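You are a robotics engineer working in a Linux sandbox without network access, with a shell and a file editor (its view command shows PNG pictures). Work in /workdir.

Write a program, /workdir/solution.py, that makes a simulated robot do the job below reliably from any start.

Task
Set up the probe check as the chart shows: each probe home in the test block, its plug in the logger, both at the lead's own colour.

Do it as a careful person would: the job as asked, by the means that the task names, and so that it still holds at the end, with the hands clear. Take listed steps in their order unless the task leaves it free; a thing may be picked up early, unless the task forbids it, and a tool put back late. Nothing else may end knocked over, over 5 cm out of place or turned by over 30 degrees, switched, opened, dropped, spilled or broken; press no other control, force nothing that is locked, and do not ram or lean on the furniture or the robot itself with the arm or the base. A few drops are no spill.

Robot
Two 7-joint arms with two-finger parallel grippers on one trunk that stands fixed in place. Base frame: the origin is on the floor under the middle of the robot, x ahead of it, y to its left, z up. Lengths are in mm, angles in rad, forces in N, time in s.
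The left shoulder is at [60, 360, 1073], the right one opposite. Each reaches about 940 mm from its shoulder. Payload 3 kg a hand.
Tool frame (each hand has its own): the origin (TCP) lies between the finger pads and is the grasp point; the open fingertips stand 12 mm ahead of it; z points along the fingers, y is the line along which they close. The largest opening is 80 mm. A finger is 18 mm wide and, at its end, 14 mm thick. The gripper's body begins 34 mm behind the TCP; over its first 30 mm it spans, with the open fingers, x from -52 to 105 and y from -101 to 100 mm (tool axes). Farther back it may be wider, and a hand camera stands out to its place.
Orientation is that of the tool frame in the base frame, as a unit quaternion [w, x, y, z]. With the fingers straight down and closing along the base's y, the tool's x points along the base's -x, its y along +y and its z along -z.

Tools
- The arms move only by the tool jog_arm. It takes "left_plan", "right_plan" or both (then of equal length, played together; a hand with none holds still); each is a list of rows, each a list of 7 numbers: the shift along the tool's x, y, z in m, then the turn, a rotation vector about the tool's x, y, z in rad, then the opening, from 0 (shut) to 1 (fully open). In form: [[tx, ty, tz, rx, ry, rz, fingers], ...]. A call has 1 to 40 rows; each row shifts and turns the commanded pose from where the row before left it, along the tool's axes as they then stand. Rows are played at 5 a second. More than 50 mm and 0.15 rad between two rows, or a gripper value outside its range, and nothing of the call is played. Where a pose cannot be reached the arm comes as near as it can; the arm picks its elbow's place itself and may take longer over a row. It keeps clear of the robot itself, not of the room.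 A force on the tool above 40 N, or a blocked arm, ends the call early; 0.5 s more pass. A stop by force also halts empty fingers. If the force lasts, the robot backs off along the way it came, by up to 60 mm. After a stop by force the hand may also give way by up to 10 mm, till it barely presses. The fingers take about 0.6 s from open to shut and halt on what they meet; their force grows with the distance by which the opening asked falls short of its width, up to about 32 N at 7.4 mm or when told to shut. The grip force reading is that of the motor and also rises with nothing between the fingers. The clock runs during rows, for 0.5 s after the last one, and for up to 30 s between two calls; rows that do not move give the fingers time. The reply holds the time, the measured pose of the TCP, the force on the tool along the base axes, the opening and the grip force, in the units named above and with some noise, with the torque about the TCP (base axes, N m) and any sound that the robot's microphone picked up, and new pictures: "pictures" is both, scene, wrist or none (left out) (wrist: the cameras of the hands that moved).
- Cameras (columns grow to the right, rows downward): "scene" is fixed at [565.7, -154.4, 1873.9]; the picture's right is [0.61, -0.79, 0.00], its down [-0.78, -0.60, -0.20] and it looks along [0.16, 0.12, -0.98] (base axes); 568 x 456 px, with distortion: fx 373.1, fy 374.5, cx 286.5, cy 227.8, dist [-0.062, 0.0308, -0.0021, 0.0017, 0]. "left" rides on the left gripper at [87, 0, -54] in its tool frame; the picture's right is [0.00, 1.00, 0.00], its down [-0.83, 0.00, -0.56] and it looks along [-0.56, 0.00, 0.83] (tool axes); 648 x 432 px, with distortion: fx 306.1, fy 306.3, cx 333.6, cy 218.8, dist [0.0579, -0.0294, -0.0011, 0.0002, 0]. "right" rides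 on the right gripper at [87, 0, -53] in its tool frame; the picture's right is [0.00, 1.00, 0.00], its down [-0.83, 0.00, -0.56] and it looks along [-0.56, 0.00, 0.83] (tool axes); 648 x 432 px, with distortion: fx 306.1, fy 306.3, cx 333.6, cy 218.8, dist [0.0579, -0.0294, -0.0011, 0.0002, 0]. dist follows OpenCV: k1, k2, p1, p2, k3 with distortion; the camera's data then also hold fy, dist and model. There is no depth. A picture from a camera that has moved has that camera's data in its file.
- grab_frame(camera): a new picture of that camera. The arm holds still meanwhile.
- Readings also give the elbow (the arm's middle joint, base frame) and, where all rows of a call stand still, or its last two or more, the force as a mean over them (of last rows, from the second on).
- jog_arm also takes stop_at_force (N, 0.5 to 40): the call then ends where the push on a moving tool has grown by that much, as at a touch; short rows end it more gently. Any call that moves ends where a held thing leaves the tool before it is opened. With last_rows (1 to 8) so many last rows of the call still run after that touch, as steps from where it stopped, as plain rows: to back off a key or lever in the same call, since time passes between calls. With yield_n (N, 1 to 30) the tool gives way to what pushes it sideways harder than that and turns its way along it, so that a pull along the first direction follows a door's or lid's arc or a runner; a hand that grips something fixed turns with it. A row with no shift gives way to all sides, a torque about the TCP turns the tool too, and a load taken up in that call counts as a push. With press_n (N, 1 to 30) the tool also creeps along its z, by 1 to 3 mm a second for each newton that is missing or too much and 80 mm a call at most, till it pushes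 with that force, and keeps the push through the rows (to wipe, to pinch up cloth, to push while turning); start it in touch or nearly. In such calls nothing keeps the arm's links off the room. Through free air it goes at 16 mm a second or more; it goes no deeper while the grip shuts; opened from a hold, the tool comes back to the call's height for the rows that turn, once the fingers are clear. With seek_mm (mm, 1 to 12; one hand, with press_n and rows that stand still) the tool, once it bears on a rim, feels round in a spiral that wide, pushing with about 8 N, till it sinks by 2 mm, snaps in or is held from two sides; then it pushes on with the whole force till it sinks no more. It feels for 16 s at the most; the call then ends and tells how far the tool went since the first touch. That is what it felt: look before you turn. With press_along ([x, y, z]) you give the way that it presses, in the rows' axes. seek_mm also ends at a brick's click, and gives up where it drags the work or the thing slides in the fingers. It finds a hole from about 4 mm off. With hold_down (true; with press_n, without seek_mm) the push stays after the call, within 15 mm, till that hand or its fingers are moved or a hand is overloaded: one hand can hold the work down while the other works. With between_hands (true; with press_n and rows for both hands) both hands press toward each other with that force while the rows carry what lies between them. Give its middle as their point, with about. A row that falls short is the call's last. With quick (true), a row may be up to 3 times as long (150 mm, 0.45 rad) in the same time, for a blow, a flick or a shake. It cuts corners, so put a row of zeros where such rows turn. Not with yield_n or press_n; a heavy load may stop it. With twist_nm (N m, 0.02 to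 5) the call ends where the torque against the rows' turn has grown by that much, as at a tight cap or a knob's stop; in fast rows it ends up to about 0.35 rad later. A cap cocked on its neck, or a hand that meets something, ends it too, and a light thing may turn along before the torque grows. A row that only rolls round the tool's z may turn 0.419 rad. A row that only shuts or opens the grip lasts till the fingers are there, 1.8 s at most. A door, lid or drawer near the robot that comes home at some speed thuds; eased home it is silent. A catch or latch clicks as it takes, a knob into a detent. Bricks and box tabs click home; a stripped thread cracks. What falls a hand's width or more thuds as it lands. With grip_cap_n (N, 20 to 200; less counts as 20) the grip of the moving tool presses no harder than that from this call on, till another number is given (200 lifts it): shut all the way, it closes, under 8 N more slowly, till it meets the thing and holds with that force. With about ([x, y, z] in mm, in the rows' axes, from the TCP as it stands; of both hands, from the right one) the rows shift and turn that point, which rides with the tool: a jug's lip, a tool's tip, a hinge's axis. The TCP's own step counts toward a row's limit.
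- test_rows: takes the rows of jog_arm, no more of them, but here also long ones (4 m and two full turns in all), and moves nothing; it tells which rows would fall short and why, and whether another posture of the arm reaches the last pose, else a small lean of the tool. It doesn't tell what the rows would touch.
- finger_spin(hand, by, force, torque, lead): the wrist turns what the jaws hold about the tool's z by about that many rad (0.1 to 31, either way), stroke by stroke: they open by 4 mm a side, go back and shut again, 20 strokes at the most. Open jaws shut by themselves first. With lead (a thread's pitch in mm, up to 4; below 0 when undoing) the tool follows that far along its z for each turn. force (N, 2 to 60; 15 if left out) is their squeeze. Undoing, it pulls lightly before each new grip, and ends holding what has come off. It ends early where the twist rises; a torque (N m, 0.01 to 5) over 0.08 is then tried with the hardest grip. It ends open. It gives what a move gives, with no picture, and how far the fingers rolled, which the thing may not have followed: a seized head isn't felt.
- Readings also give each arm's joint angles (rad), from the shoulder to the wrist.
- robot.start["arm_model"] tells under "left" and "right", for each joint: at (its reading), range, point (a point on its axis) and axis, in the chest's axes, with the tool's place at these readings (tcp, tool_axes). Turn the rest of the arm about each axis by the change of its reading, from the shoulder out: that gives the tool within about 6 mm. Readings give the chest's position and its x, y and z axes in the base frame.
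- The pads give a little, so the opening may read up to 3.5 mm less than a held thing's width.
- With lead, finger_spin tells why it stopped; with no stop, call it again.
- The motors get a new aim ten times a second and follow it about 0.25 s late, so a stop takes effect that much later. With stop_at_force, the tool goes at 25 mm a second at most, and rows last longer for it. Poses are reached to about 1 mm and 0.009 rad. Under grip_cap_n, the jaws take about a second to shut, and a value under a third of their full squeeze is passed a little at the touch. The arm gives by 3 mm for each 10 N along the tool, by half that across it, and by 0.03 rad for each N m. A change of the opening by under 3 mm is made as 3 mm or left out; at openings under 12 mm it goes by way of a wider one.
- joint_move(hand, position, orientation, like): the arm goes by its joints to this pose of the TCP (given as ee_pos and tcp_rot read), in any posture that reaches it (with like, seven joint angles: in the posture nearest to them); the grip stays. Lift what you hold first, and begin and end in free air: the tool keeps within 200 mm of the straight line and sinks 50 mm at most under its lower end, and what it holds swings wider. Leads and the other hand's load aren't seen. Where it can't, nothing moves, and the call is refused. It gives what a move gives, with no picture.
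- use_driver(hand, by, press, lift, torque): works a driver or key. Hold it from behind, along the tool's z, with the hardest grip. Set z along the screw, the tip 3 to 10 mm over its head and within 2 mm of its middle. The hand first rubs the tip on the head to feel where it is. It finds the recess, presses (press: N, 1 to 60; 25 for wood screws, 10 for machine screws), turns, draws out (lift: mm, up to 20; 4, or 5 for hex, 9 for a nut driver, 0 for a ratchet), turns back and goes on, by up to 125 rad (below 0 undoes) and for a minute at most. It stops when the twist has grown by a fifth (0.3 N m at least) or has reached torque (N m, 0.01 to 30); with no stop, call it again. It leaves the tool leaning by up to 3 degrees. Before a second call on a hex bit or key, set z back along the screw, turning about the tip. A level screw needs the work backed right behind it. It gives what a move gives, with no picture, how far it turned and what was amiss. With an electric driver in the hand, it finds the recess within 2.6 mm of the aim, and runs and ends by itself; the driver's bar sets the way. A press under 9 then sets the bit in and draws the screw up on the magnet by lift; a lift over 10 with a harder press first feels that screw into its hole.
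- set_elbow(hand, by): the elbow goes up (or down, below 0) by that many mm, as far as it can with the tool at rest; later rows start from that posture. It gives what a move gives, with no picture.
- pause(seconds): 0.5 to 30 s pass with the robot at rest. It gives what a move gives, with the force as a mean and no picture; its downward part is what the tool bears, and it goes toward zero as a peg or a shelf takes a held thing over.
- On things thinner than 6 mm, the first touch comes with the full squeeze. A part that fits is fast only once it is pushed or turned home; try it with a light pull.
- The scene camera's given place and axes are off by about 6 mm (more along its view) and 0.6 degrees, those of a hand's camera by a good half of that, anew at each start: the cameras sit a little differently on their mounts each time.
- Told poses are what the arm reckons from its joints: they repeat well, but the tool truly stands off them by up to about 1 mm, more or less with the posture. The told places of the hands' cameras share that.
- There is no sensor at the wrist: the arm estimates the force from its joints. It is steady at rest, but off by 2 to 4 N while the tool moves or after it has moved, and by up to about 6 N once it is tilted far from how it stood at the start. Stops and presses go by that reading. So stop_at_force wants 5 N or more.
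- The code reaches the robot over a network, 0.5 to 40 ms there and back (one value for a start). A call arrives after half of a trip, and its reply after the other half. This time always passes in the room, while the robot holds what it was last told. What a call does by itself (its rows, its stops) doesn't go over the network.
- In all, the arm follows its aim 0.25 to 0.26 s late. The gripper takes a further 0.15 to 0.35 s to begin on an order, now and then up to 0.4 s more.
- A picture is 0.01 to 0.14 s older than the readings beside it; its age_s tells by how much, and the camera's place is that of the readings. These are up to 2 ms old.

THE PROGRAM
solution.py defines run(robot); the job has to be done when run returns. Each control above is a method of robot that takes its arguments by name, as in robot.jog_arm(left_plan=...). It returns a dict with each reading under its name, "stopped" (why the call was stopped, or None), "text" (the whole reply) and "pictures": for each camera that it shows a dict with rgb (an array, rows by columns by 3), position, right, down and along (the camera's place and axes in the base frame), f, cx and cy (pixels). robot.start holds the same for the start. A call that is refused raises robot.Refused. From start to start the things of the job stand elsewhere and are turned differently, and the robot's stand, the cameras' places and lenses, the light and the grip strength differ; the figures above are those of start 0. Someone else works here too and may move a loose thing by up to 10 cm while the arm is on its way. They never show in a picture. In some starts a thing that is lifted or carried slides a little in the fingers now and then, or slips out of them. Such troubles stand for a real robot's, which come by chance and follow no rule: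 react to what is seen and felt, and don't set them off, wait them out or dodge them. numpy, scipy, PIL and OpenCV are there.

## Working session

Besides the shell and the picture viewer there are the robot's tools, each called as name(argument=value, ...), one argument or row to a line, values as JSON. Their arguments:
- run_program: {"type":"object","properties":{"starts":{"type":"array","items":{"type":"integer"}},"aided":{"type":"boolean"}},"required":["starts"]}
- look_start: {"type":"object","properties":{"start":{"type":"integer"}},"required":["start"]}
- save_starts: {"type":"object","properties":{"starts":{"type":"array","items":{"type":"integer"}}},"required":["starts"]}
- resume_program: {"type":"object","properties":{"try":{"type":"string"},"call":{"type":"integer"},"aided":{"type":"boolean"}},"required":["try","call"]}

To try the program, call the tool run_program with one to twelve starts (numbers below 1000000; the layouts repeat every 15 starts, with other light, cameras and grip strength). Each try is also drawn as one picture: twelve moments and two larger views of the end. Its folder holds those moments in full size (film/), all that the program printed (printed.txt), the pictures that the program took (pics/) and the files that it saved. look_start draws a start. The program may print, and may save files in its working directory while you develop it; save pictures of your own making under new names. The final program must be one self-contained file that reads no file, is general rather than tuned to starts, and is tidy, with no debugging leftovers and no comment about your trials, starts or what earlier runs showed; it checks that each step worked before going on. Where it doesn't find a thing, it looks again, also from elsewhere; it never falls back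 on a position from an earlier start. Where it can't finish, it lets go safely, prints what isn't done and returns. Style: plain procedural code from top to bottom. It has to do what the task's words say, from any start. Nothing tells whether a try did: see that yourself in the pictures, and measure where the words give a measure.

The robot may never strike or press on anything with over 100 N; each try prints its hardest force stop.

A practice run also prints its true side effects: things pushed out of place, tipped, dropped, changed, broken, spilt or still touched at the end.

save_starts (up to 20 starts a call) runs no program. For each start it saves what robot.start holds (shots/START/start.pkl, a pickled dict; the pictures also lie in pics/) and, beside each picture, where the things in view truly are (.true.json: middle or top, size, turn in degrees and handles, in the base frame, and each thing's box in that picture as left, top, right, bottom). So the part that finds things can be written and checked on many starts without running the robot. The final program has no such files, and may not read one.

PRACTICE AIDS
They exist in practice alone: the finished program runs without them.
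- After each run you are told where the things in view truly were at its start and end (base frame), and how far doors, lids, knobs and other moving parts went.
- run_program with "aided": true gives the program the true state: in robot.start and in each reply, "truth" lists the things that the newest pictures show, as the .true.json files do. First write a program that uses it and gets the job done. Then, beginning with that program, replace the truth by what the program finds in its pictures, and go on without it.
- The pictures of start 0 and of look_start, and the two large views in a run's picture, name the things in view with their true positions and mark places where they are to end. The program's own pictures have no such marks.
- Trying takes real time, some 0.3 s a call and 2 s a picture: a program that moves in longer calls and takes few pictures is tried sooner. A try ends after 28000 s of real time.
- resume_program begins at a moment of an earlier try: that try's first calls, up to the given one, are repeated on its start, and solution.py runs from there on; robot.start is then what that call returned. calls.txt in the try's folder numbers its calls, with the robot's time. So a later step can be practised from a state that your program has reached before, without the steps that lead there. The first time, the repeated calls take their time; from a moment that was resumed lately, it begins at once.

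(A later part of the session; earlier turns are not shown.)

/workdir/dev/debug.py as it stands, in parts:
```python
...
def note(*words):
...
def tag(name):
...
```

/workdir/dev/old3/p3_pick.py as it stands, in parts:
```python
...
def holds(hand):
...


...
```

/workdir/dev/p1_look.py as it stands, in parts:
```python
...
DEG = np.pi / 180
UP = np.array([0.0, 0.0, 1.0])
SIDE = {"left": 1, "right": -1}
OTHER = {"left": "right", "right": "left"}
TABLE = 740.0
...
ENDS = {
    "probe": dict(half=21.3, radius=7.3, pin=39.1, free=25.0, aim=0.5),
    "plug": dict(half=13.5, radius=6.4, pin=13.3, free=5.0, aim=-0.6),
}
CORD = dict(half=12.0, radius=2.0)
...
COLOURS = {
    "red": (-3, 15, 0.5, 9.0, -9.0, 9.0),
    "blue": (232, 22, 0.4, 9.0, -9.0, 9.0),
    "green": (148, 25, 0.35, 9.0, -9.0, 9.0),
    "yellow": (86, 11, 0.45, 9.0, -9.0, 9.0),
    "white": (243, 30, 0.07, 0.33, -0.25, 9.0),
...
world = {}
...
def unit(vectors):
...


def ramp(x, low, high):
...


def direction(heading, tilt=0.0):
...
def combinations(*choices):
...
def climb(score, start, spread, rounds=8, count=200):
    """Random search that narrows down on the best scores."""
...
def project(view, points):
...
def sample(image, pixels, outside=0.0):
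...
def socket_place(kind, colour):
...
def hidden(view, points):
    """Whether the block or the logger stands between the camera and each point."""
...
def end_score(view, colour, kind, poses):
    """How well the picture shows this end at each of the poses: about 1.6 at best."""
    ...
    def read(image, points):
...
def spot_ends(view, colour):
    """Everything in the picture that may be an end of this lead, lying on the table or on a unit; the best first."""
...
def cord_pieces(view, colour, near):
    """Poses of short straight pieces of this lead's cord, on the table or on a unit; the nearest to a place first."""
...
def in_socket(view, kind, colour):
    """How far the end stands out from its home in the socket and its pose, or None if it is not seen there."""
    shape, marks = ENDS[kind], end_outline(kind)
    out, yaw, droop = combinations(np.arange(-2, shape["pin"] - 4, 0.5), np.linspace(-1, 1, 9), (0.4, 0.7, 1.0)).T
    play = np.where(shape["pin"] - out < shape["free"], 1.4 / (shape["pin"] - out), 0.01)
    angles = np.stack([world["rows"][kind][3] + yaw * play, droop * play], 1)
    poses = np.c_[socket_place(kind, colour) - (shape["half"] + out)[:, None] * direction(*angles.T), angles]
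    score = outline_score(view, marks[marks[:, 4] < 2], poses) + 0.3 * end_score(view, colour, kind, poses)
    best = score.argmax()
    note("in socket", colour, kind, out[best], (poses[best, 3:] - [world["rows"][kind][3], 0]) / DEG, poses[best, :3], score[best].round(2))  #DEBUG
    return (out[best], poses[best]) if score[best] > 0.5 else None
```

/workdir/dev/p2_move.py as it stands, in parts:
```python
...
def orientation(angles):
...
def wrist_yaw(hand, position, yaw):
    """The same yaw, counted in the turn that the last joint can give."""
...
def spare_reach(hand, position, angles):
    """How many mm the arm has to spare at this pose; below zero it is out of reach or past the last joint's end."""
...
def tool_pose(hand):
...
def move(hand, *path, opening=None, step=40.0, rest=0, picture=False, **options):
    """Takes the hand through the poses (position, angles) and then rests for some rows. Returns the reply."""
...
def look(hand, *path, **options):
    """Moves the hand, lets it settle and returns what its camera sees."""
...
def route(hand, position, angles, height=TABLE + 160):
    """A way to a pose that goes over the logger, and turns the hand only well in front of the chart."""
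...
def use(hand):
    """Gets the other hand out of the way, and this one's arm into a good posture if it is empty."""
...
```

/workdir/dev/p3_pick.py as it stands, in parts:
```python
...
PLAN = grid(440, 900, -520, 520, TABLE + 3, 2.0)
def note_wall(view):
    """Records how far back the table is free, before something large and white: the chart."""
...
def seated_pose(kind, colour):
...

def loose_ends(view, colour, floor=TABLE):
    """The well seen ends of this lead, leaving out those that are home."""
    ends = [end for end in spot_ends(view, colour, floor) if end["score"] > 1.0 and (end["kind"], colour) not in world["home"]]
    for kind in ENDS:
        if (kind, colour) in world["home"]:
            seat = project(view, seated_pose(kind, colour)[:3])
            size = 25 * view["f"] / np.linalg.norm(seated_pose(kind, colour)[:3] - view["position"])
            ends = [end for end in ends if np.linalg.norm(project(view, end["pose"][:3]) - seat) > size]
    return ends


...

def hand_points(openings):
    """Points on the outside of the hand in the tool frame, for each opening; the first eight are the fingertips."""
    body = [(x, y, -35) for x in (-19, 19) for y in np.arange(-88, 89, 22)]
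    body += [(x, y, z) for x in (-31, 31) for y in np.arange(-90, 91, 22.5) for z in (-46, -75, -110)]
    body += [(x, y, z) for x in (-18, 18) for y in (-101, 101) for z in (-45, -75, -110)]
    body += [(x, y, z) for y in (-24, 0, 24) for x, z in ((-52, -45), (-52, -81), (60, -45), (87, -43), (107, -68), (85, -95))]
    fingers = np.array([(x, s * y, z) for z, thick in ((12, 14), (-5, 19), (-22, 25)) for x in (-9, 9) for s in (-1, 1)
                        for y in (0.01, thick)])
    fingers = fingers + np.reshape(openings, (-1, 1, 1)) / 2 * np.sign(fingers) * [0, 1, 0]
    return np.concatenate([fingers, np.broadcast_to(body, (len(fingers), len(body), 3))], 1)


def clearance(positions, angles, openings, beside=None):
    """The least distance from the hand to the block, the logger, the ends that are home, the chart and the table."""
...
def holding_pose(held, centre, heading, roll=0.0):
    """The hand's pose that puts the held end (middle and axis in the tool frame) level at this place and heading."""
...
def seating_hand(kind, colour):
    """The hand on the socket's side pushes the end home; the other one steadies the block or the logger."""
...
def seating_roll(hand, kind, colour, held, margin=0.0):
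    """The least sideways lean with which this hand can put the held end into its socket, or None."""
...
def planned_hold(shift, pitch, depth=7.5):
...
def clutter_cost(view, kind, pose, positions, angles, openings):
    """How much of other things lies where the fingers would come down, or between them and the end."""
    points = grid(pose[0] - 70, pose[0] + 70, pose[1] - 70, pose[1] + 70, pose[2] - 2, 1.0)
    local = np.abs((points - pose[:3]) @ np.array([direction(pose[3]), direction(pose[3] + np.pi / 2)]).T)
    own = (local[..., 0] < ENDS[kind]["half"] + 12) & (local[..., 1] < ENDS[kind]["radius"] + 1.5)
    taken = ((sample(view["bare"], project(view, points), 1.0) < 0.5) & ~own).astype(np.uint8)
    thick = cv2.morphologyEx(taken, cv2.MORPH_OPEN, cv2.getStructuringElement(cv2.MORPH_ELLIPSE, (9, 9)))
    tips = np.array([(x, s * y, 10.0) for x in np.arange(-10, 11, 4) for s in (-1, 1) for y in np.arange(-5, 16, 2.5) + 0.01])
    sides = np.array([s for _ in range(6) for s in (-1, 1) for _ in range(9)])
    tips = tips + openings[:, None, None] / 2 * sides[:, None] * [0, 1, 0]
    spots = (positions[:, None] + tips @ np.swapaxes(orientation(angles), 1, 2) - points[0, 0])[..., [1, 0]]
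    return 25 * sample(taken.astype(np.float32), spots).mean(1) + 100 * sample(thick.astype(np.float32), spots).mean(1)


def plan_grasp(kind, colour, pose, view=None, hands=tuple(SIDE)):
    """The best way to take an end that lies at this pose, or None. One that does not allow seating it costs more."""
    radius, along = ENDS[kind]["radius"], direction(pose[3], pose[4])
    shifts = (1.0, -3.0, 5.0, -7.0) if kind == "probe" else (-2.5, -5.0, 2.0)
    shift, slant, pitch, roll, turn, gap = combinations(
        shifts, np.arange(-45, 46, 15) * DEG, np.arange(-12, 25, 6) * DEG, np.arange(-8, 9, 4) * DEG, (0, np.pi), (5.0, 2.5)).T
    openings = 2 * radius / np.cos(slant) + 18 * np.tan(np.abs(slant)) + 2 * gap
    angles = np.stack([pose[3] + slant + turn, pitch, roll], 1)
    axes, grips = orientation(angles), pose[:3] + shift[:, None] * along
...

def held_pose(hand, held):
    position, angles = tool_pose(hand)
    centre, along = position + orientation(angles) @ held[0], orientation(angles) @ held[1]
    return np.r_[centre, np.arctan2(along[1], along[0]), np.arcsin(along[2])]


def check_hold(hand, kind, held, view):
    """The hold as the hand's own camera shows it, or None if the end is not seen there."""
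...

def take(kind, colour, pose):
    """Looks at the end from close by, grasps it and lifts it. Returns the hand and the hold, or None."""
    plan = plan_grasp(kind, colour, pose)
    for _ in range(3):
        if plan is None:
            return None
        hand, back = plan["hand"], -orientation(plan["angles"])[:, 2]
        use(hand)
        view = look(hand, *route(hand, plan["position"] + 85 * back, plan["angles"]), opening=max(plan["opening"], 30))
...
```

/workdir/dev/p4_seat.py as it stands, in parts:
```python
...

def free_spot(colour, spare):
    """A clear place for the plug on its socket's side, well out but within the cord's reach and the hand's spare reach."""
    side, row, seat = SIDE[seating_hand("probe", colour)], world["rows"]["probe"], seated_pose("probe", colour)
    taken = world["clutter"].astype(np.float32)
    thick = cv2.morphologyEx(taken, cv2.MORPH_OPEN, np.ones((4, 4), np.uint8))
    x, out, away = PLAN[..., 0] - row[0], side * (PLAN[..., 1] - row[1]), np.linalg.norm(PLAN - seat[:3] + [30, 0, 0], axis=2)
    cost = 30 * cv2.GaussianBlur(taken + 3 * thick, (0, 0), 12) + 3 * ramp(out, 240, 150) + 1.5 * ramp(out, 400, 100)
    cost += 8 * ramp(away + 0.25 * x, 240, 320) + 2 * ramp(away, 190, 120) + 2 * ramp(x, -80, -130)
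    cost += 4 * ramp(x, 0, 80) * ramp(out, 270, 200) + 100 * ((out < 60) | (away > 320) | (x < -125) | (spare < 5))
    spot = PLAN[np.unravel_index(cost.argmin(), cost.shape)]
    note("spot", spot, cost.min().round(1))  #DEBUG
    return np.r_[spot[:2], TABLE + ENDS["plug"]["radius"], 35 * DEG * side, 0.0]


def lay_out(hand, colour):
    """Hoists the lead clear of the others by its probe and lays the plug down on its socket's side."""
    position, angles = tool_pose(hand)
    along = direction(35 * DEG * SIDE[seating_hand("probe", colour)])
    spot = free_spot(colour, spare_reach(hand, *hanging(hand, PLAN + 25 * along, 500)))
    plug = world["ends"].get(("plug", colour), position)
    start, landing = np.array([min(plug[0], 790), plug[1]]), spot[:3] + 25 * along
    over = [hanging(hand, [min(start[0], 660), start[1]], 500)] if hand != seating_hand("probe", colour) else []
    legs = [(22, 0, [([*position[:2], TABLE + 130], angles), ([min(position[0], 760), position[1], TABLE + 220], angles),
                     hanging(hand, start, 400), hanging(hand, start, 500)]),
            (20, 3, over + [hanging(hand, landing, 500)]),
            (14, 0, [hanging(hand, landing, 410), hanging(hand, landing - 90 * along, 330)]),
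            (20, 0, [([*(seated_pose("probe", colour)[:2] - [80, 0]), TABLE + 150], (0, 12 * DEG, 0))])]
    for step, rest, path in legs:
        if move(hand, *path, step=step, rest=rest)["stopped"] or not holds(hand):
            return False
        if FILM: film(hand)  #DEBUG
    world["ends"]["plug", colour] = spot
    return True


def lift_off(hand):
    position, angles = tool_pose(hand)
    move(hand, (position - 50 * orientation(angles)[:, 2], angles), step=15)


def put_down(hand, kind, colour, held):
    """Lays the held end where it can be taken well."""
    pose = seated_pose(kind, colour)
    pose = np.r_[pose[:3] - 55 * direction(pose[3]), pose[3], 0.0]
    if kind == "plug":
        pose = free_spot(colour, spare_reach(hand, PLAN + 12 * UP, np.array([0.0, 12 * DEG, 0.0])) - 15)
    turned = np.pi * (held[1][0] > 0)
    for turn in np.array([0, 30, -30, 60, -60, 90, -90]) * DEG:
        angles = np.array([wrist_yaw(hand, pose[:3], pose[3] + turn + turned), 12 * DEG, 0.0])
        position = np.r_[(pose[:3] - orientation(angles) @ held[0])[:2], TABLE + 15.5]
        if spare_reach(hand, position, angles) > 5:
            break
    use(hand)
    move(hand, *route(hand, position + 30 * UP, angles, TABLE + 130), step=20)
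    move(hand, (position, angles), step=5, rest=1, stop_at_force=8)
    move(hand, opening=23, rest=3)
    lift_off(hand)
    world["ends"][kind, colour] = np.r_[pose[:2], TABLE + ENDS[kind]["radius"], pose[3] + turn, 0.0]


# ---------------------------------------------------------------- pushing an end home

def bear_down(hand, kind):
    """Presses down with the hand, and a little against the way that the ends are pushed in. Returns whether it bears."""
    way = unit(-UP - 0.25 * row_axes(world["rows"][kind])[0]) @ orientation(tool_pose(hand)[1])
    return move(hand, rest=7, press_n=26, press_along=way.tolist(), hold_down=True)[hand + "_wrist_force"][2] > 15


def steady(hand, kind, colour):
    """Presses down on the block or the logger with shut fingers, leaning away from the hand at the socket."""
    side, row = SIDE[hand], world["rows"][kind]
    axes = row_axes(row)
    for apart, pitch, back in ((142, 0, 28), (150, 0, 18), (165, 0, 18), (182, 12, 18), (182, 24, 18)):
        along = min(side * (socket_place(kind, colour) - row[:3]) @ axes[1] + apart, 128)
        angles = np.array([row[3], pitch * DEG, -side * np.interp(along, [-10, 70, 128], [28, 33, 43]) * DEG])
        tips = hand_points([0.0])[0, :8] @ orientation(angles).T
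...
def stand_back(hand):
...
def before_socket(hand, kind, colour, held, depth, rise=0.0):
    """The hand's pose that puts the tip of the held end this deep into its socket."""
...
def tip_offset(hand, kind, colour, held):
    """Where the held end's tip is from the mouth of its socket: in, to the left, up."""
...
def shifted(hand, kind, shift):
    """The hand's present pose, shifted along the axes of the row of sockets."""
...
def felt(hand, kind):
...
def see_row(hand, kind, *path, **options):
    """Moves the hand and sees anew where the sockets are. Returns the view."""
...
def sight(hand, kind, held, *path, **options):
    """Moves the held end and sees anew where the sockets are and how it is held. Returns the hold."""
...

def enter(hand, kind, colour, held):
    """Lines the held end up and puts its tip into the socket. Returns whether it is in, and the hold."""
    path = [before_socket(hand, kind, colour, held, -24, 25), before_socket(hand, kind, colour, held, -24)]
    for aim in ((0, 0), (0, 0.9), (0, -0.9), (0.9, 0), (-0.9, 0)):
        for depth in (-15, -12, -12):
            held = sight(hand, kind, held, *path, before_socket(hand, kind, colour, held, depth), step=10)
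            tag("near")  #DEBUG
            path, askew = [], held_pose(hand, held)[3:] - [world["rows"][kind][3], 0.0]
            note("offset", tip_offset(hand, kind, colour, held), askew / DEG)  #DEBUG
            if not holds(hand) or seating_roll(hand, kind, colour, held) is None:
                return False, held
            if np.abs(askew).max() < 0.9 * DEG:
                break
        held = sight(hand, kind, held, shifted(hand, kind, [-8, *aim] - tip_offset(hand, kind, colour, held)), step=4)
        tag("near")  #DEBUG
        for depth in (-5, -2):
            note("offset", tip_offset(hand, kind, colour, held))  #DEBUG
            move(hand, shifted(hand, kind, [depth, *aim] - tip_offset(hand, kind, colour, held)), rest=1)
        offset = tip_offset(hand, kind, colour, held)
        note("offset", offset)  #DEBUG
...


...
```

```bash
cd /workdir && sed -i 's/score\[best\] > 0.5 else None/score[best] > 0.55 else None/' dev/p1_look.py && python - <<'E'
p=open('dev/p3_pick.py').read()

a=p.index('def loose_ends'); b=p.index('def hand_points')
p=p[:a]+'''def loose_ends(view, colour):
    """The well seen ends of this lead, leaving out those that are home."""
    ends = [end for end in spot_ends(view, colour) if end["score"] > 1.0 and (end["kind"], colour) not in world["home"]]
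    for kind in ENDS:
        if (kind, colour) in world["home"]:
            seat = project(view, seated_pose(kind, colour)[:3])
            size = 25 * view["f"] / np.linalg.norm(seated_pose(kind, colour)[:3] - view["position"])
            ends = [end for end in ends if np.linalg.norm(project(view, end["pose"][:3]) - seat) > size]
    return ends


def find(view, kind, colour, near):
    """The pose of a loose end of this kind, or of the piece of cord nearest to a place; or None."""
    if kind == "cord":
        return next(iter(cord_pieces(view, colour, near)), None)
    poses = {end["kind"]: end["pose"] for end in loose_ends(view, colour)[::-1]}
    if kind in poses:
        poses[kind], _ = climb(lambda trials: end_score(view, colour, kind, trials), poses[kind], [1, 1, 0, 0.04, 0])
    world["ends"].update({(seen, colour): pose for seen, pose in poses.items()})
    return poses.get(kind)


def look_down(x, y, height, yaw=0.0, hand=None):
    """A view of the table around a place, from the hand on that side."""
    if hand is None:
        hand = "left" if y > 0 else "right"
        hand = OTHER[hand] if world["parked"][hand] and abs(y) < 120 else hand
    use(hand)
    view = look(hand, *route(hand, (np.clip(x, 560, 760), y, TABLE + height), (yaw, -10 * DEG, 0)), opening=80)
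    tag("search")  #DEBUG
    return view


def survey(hand, own=None):
    """Looks over the table on this hand's side. Notes where ends lie, and where anything but the own lead does."""
    best, y = {}, world["rows"]["probe"][1] + 240 * SIDE[hand]
    use(hand)
    for x, z, pitch in ((640, 230, -12), (720, 250, 2))[:1 if own else 2]:
        view = look(hand, *route(hand, (x, y, TABLE + z), (0, pitch * DEG, 0)), opening=80)
        tag("survey")  #DEBUG
        note_wall(view)
        pixels = project(view, PLAN)
        free = cv2.dilate(view["shades"][own], np.ones((5, 5), np.uint8)) if own else 0.0
        taken = 1.0 - sample(np.maximum(view["bare"], free), pixels, np.nan)
        world["clutter"] = np.where(np.isfinite(taken) & (pixels[..., 1] < 300) & ~hidden(view, PLAN), taken, world["clutter"])
        for colour in COLOURS:
            for end in loose_ends(view, colour):
                if end["score"] > best.get((end["kind"], colour), 0):
                    best[end["kind"], colour], world["ends"][end["kind"], colour] = end["score"], end["pose"]


def likely_place(kind, colour):
    ends = world["ends"]
    return ends.get((kind, colour), ends.get(("plug", colour), ends.get(("probe", colour), seated_pose(kind, colour))))


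def search_end(kind, colour):
    """Looks for an end from one place after another, beginning where it is likely to be. Returns its pose or None."""
    middle, guess = world["rows"]["probe"][1], likely_place(kind, colour)
    side = 1 if guess[1] > middle else -1
    places = [(guess[0] + 10, guess[1], 200, 0)]
    for s in (side, -side):
        places += [(620, middle + 220 * s, 230, 0), (750, middle + 260 * s, 230, 0), (580, middle + 40 * s, 200, 0),
                   (760, middle + 60 * s, 260, 0), (660, middle + 300 * s, 200, -70 * s), (660, middle + 450 * s, 260, 0)]
    for x, y, height, yaw in places:
        pose = find(look_down(x, y, height, yaw * DEG), kind, colour, guess)
        if pose is not None:
            return pose
    return None


'''+p[b:]

p=p.replace('''body = [(x, y, -35) for x in (-19, 19) for y in np.arange(-88, 89, 22)]''','''body = [(x, y, -35) for x in (-19, -6, 6, 19) for y in np.arange(-88, 89, 16)]''')

p=p.replace('''    own = (local[..., 0] < ENDS[kind]["half"] + 12) & (local[..., 1] < ENDS[kind]["radius"] + 1.5)''',
'''    shape = ENDS.get(kind, CORD)
    own = (local[..., 0] < shape["half"] + 12) & (local[..., 1] < shape["radius"] + 1.5)''')

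a=p.index('def plan_grasp'); b=p.index('def held_pose')
p=p[:a]+'''def plan_grasp(kind, colour, pose, view=None):
    """The best way to take an end or a cord that lies at this pose, or None. One that does not allow seating costs more."""
    radius, along = ENDS.get(kind, CORD)["radius"], direction(pose[3], pose[4])
    shifts = {"probe": (1.0, -3.0, 5.0, -7.0), "plug": (-2.5, -5.0, 2.0), "cord": (0.0,)}[kind]
    shift, slant, pitch, roll, turn, gap = combinations(
        shifts, np.arange(-45, 46, 15) * DEG, np.arange(-12, 25, 6) * DEG, np.arange(-8, 9, 4) * DEG, (0, np.pi), (5.0, 2.5)).T
    openings = 2 * radius / np.cos(slant) + 18 * np.tan(np.abs(slant)) + 2 * gap + 6 * (kind == "cord")
    angles = np.stack([pose[3] + slant + turn, pitch, roll], 1)
    axes, grips = orientation(angles), pose[:3] + shift[:, None] * along
    lowest = (hand_points(openings)[:, :8] @ axes[:, 2, :, None])[..., 0].min(1)
    depth = np.maximum(7.0, (1.0 - radius - lowest) / -axes[:, 2, 2])
    positions = grips - depth[:, None] * axes[:, :, 2]
    room = np.minimum(*(clearance(positions + 2 * UP - back * axes[:, :, 2], angles, openings) for back in (0, 35)))
    cost = np.abs(pitch / DEG - 12) / 10 + (slant / DEG / 18) ** 2 + np.abs(roll / DEG) / 4 + np.abs(shift - shifts[0]) / 8
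    cost += (5 - gap) / 4 + 3 * ramp(depth + radius, 16, 19) + 3 * ramp(room, 12, 2) + 1e3 * ((room < 2) | (depth + radius > 19))
    if view is not None:
        cost += clutter_cost(view, kind, pose, positions, angles, openings)
    plans = []
    for hand in SIDE:
        angles[:, 0] = wrist_yaw(hand, positions, angles[:, 0])
        spare, direct = spare_reach(hand, positions, angles), np.zeros(len(cost), bool)
        total = cost + 3 * ramp(spare, 25, 5) + 1e3 * (spare < 5) + ramp(spare, 150, 25)
        if kind == "cord":
            total += np.abs(roll / DEG)
        else:
            for s, p in combinations(shifts, np.unique(pitch[pitch > 0])):
                if seating_roll(hand, kind, colour, planned_hold(s, p), 2.5) is not None:
                    direct |= (shift == s) & (pitch == p) & (turn == 0)
            total += 14 * ~direct + 2 * (hand != seating_hand(kind, colour))
        i = total.argmin()
        note("plan", hand, round(total[i], 1), "shift", shift[i], "slant", round(slant[i] / DEG), (angles[i] / DEG).round(), "open", round(openings[i]), "depth", round(depth[i], 1), "room", round(room[i]), "spare", round(spare[i]), direct[i])  #DEBUG
        plans.append(dict(cost=total[i], hand=hand, position=positions[i], angles=angles[i].copy(), opening=openings[i],
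                          grip=grips[i], pose=pose))
    plan = min(plans, key=lambda p: p["cost"])
    return plan if plan["cost"] < 1e3 else None


'''+p[b:]

a=p.index('def take(')
p=p[:a]+'''def lift_off(hand):
    position, angles = tool_pose(hand)
    move(hand, (position - 50 * orientation(angles)[:, 2], angles), step=15)


def grasp(kind, colour, plan):
    """Looks again from close by, plans anew and shuts the fingers on the end or cord. Returns the plan followed, or None."""
    for _ in range(3):
        if plan is None:
            return None
        hand, back = plan["hand"], -orientation(plan["angles"])[:, 2]
        use(hand)
        view = look(hand, *route(hand, plan["position"] + 85 * back, plan["angles"]), opening=max(plan["opening"], 30))
        tag("hover")  #DEBUG
        pose = find(view, kind, colour, plan["grip"])
        if pose is None:
            view = look_down(plan["grip"][0] + 10, plan["grip"][1], 180, hand=hand)
            pose = find(view, kind, colour, plan["grip"])
        if pose is None:
            return None
        note("hover", pose)  #DEBUG
        before, plan = plan, plan_grasp(kind, colour, pose, view)
        if plan and plan["hand"] == hand and np.linalg.norm(plan["grip"] - before["grip"]) < 25:
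            break
    else:
        return None
    position, angles, back = plan["position"], plan["angles"], -orientation(plan["angles"])[:, 2]
    turning = abs(tool_pose(hand)[1][0] - angles[0]) > 50 * DEG or np.linalg.norm(tool_pose(hand)[0] - position) > 120
    way = route(hand, position + 85 * back, angles) if turning else []
    move(hand, *way, (position + 60 * back, angles), opening=plan["opening"], step=30)
    move(hand, (position + 22 * back, angles), step=20, rest=2)
    move(hand, (position - (kind == "cord") * 1.5 * UP, angles), step=5, rest=1, stop_at_force=9)
    move(hand, opening=0, rest=4)
    return plan


def take(kind, colour, pose):
    """Grasps the end that lies at this pose and lifts it. Returns the hand and the hold, or None."""
    plan = grasp(kind, colour, plan_grasp(kind, colour, pose))
    if plan is None:
        return None
    hand, pose = plan["hand"], plan["pose"]
    position, angles = tool_pose(hand)
    axes = orientation(angles)
    along = direction(pose[3], pose[4]) @ axes
    axis = unit(along * [1, 0, 1])
    held = ((plan["grip"] - position) @ axes * [1, 0, 1] + ((pose[:3] - plan["grip"]) @ axes @ along) * axis, axis)
    world["held"] = held  #DEBUG
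    if holds(hand):
        view = look(hand, (position - 20 * axes[:, 2], angles), (position - 20 * axes[:, 2] + 40 * UP, angles), step=15)
        tag("lifted")  #DEBUG
        if holds(hand):
            return hand, (check_hold(hand, kind, held, view) if axis[0] < 0 else None) or held
    move(hand, opening=plan["opening"], rest=3)
    lift_off(hand)
    return None
'''
open('dev/p3_pick.py','w').write(p)

p=open('dev/p4_seat.py').read()
a=p.index('def free_spot'); b=p.index('def lay_out')
p=p[:a]+'''def clear_spot(cost):
    """The place on the table where this cost and the clutter are least, well back from the table's edge."""
    taken, ahead = world["clutter"].astype(np.float32), PLAN[..., 0] - world["rows"]["probe"][0]
    thick = cv2.morphologyEx(taken, cv2.MORPH_OPEN, np.ones((4, 4), np.uint8))
    cost = cost + 30 * cv2.GaussianBlur(taken + 3 * thick, (0, 0), 12) + 2 * ramp(ahead, -80, -130) + 100 * (ahead < -125)
    note("spot", PLAN[np.unravel_index(cost.argmin(), cost.shape)], cost.min().round(1))  #DEBUG
    return PLAN[np.unravel_index(cost.argmin(), cost.shape)]


def plug_spot(colour, spare):
    """A clear place for the plug on its socket's side, well out but within the cord's reach and the hand's spare reach."""
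    side, row, seat = SIDE[seating_hand("probe", colour)], world["rows"]["probe"], seated_pose("probe", colour)
    x, out, away = PLAN[..., 0] - row[0], side * (PLAN[..., 1] - row[1]), np.linalg.norm(PLAN - seat[:3] + [30, 0, 0], axis=2)
    cost = 3 * ramp(out, 240, 150) + 1.5 * ramp(out, 400, 100) + 8 * ramp(away + 0.25 * x, 240, 320) + 2 * ramp(away, 190, 120)
    cost += 4 * ramp(x, 0, 80) * ramp(out, 270, 200) + 100 * ((out < 60) | (away > 320) | (spare < 5))
    return np.r_[clear_spot(cost)[:2], TABLE + ENDS["plug"]["radius"], 35 * DEG * side, 0.0]


'''+p[b:]
p=p.replace('free_spot(','plug_spot(')
a=p.index('def lift_off'); b=p.index('def put_down')
p=p[:a]+p[b:]

a=p.index('# ---------------------------------------------------------------- pushing an end home')
p=p[:a]+'''def tug(kind, colour):
    """Pinches the cord near an end that cannot be found or taken, and draws it out into the open."""
    end, row = likely_place(kind, colour), world["rows"]["probe"]
    anchor = seated_pose("probe", colour)[:3] - 30 * direction(row[3]) if ("probe", colour) in world["home"] else None
    for x, y in (end[:2], (end[0] - 80, end[1]), (680, row[1] + 220), (680, row[1] - 220)):
        view = look_down(x, y, 230)
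        pieces = [p for p in cord_pieces(view, colour, end) if anchor is None or np.linalg.norm(p[:3] - anchor) > 50]
        plans = [plan for plan in (plan_grasp("cord", colour, piece, view) for piece in pieces[:16]) if plan]
        if plans:
            break
    else:
        return
    plan = grasp("cord", colour, min(plans, key=lambda plan: plan["cost"] + np.linalg.norm(plan["grip"] - end[:3]) / 20))
    if plan is None:
        return
    hand, pinch, angles = plan["hand"], plan["grip"], plan["angles"]
    out = np.sign(pinch[1] - row[1]) * (PLAN[..., 1] - row[1])
    gain = np.linalg.norm(PLAN - end[:3], axis=2) - np.linalg.norm(pinch - end[:3])
    cost = 8 * ramp(gain, 150, 0) + np.linalg.norm(PLAN - pinch, axis=2) / 80 + 8 * ramp(out, 240, 140)
    cost += 100 * ((spare_reach(hand, PLAN + 20 * UP, angles) < 20) | (out < 0))
    if anchor is not None:
        cost += 100 * (np.linalg.norm(PLAN - anchor, axis=2) > max(np.linalg.norm(pinch - anchor) + 40, 170))
    spot, height = clear_spot(cost), max(TABLE + 100, pinch[2] + 40)
    start = plan["position"] - 25 * orientation(angles)[:, 2]
    move(hand, (start, angles), ([*start[:2], height], angles), ([*spot[:2], height], angles), (spot + 30 * UP, angles), step=12)
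    look(hand); tag("tugged")  #DEBUG
    move(hand, opening=30, rest=3)
    lift_off(hand)
    world["ends"][kind, colour] = np.r_[(spot + end[:3]) / 2, 0.0, 0.0]


'''+p[a:]

a=p.index('def enter(')
p=p[:a]+'''def bring(hand, kind, colour, held):
    """Carries the held end to a place above and before its socket. Returns the hold."""
    high = before_socket(hand, kind, colour, held, -30, 65)
    lane = socket_place("probe", colour) + [-90, 40 * SIDE[hand], 0]
    path = route(hand, [*lane[:2], high[0][2] + 15], high[1], high[0][2] + 15) if kind == "plug" else route(hand, *high, TABLE + 110)
    held = sight(hand, kind, held, *path, high, step=22)
    tag("high")  #DEBUG
    return held


def can_seat(hand, kind, colour, held):
    return holds(hand) and seating_roll(hand, kind, colour, held) is not None


def draw_back(hand, kind, colour, held):
    depth = tip_offset(hand, kind, colour, held)[0]
    if depth > -15 and holds(hand):
        move(hand, shifted(hand, kind, [-18 - depth, 0, 0]), step=5)


def enter(hand, kind, colour, held):
    """Lines the held end up and puts its tip into the socket. Returns whether it is in, and the hold."""
    for aim in ((0, 0), (0, 0.9), (0, -0.9), (0.9, 0), (-0.9, 0)):
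        draw_back(hand, kind, colour, held)
        path = [before_socket(hand, kind, colour, held, -24, rise) for rise in (25, 0)]
        path = path if tip_offset(hand, kind, colour, held)[2] > 25 else []
        for depth in (-15, -12, -12):
            held = sight(hand, kind, held, *path, before_socket(hand, kind, colour, held, depth), step=10)
            tag("near")  #DEBUG
            path, askew = [], held_pose(hand, held)[3:] - [world["rows"][kind][3], 0.0]
            note("offset", tip_offset(hand, kind, colour, held), askew / DEG)  #DEBUG
            if not can_seat(hand, kind, colour, held):
                return False, held
            if np.abs(askew).max() < 0.9 * DEG:
                break
        held = sight(hand, kind, held, shifted(hand, kind, [-8, *aim] - tip_offset(hand, kind, colour, held)), step=4)
        tag("near")  #DEBUG
        for depth in (-5, -2):
            if not holds(hand):
                return False, held
            note("offset", tip_offset(hand, kind, colour, held))  #DEBUG
            move(hand, shifted(hand, kind, [depth, *aim] - tip_offset(hand, kind, colour, held)), rest=1)
        offset = tip_offset(hand, kind, colour, held)
        note("offset", offset)  #DEBUG
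        held = sight(hand, kind, held, shifted(hand, kind, ([6, *aim] - offset) * [1, 0.5, 0.5]), step=3, stop_at_force=18)
        tag("entered")  #DEBUG
        note("entered", tip_offset(hand, kind, colour, held))  #DEBUG
        if not holds(hand) or tip_offset(hand, kind, colour, held)[0] > 2.5:
            return holds(hand), held
    return False, held


def push(hand, kind, colour, held):
    """Pushes the end on, giving way sideways, while the other hand bears down. Returns whether it snapped home."""
    shape, calm = ENDS[kind], felt(hand, kind) * [kind == "probe", 0.5, 0.5]
    aside = np.array([0.0, np.clip((shape["half"] + shape["pin"]) * held_pose(hand, held)[4], -2.0, 2.0)])
    nudges = [(0.0, -1.2), (0.0, 2.4), (0.9, -1.2), (-1.8, 0.0)]
    move(hand, shifted(hand, kind, [0.0, *aside]))
    for _ in range(36):
        depth, force = tip_offset(hand, kind, colour, held)[0], felt(hand, kind) - calm
        if depth > shape["pin"] + 8 or force[0] < -26 or not holds(hand):
            break
        if depth < shape["free"] - 5.5 and force[0] < -11:
            if not nudges:
                break
            note("! catch", round(depth))  #DEBUG
            move(hand, shifted(hand, kind, [-7, 0, 0]), shifted(hand, kind, [-7, *nudges.pop(0)]), rest=1)
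            continue
        if felt(OTHER[hand], kind)[2] < 15:
            bear_down(OTHER[hand], kind)
        aside = np.clip(0.12 * (force[1:] - np.clip(force[1:], -1.5, 1.5)), -0.7, 0.7)
        step = [4.5 if depth < shape["free"] - 2 else 3.0, *aside]
        if "snap" in move(hand, shifted(hand, kind, step), step=3.2, rest=1)["text"]:
            note("pushed", tip_offset(hand, kind, colour, held))  #DEBUG
            return True
    note("not snapped", tip_offset(hand, kind, colour, held))  #DEBUG
    return False


def seat(hand, kind, colour, held):
    """Pushes the held end home while the other hand steadies the unit, and lets go if it snapped. Returns the hold."""
    if not steady(OTHER[hand], kind, colour):
        stand_back(OTHER[hand])
        held = sight(hand, kind, held)
        steady(OTHER[hand], kind, colour)
    snapped = tip_offset(hand, kind, colour, held)[0] > ENDS[kind]["free"] + 4 and push(hand, kind, colour, held)
    for _ in range(3):
        if snapped or not holds(hand):
            break
        entered, held = enter(hand, kind, colour, held)
        if not entered:
            break
        snapped = push(hand, kind, colour, held)
        if not snapped:
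            held = sight(hand, kind, held)
            tag("deep"); note("! deep", tip_offset(hand, kind, colour, held)[0].round())  #DEBUG
    if snapped:
        move(hand, opening=18.5, rest=3)
    draw_back(hand, kind, colour, held)
    stand_back(OTHER[hand])
    return held


def hand_over(hand, kind, colour, held):
    """Leaves the end standing loosely in its socket, for the hand on that side to take. Returns the hold."""
    entered, held = enter(hand, kind, colour, held)
    if entered:
        move(hand, shifted(hand, kind, [15 - tip_offset(hand, kind, colour, held)[0], 0, 0]), step=3, stop_at_force=8)
        note("! left", tip_offset(hand, kind, colour, held)[0].round())  #DEBUG
        move(hand, opening=22, rest=3)
    draw_back(hand, kind, colour, held)
    return held


def view_socket(kind, colour):
    """Looks at the end's socket with the hand on its side. Returns how far the end stands out and its pose, or None."""
    hand = seating_hand(kind, colour)
    use(hand)
    for out, rise in ((15, 55), (0, 95)):
        position, angles = before_socket(hand, kind, colour, planned_hold(0.0, 12 * DEG), ENDS[kind]["pin"] - out, rise)
        way = route(hand, position, angles) if np.linalg.norm(tool_pose(hand)[0] - position) > 50 else [(position, angles)]
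        seen = in_socket(see_row(hand, kind, *way, opening=50), kind, colour)
        tag("socket")  #DEBUG
        if seen:
            return seen
    return None


def retake(kind, colour, out, pose):
    """Takes hold of an end that stands part way in its socket. Returns the hand and the hold, or None."""
    hand, behind = seating_hand(kind, colour), kind == "probe" and out > 20
    held = planned_hold(-6.0 if behind else -2.5, 12 * DEG + pose[4])
    position, angles = holding_pose(held, pose[:3], pose[3], seating_roll(hand, kind, colour, held) or 0.0)
    angles[1] -= pose[4]
    position, back = pose[:3] - orientation(angles) @ held[0], -orientation(angles)[:, 2]
    move(hand, (position + 40 * back, angles), (position + 22 * back, angles), opening=24 if behind else 19, step=20, rest=2)
    move(hand, (position, angles), step=5, rest=1, stop_at_force=9)
    move(hand, opening=0, rest=4)
    world["held"] = held  #DEBUG
    held = check_hold(hand, kind, held, see_row(hand, kind))
    tag("retaken")  #DEBUG
    if held:
        return hand, held
    move(hand, opening=19, rest=3)
    lift_off(hand)
    return None


# ---------------------------------------------------------------- the job

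def place(hand, kind, colour, held):
    """Takes the held end to its socket and on as far as this hand can; puts it down if that fails. Leaves the hand open."""
    if tip_offset(hand, kind, colour, held)[0] < 0 or abs(tip_offset(hand, kind, colour, held)[1]) > 10:
        held = bring(hand, kind, colour, held) if can_seat(hand, kind, colour, held) else held
    if can_seat(hand, kind, colour, held):
        held = (seat if hand == seating_hand(kind, colour) else hand_over)(hand, kind, colour, held)
    if holds(hand):
        draw_back(hand, kind, colour, held)
        put_down(hand, kind, colour, held)
        return
    world["ends"][kind, colour] = np.r_[tool_pose(hand)[0], 0.0, 0.0]
    if world["grip"][hand] == 0:
        note("LOST", kind, colour)  #DEBUG
        move(hand, opening=18.5, rest=3)
    lift_off(hand)


def connect(kind, colour):
    """Finds an end, takes it and seats it, trying again where a step fails. Returns whether it is seen to be home."""
    pose, laid, misses = world["ends"].get((kind, colour)), kind == "plug", 0
    for _ in range(10):
        near = np.linalg.norm(likely_place(kind, colour)[:3] - seated_pose(kind, colour)[:3]) < 45
        standing = view_socket(kind, colour) if near else None
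        if standing and standing[0] < 2.5:
            return True
        if standing:
            taken = retake(kind, colour, *standing)
        else:
            pose = search_end(kind, colour) if pose is None else pose
            taken = None if pose is None else take(kind, colour, pose)
            misses = 0 if taken else misses + 1
            if pose is None or misses > 1 or plan_grasp(kind, colour, likely_place(kind, colour)) is None:
                tug(kind, colour)
        pose = None
        if taken:
            hand, held = taken
            if not laid and not standing and held[1][0] < 0:
                laid = lay_out(hand, colour)
            place(hand, kind, colour, held)
    return False
'''
open('dev/p4_seat.py','w').write(p)
E
```

```text
(no output)
```

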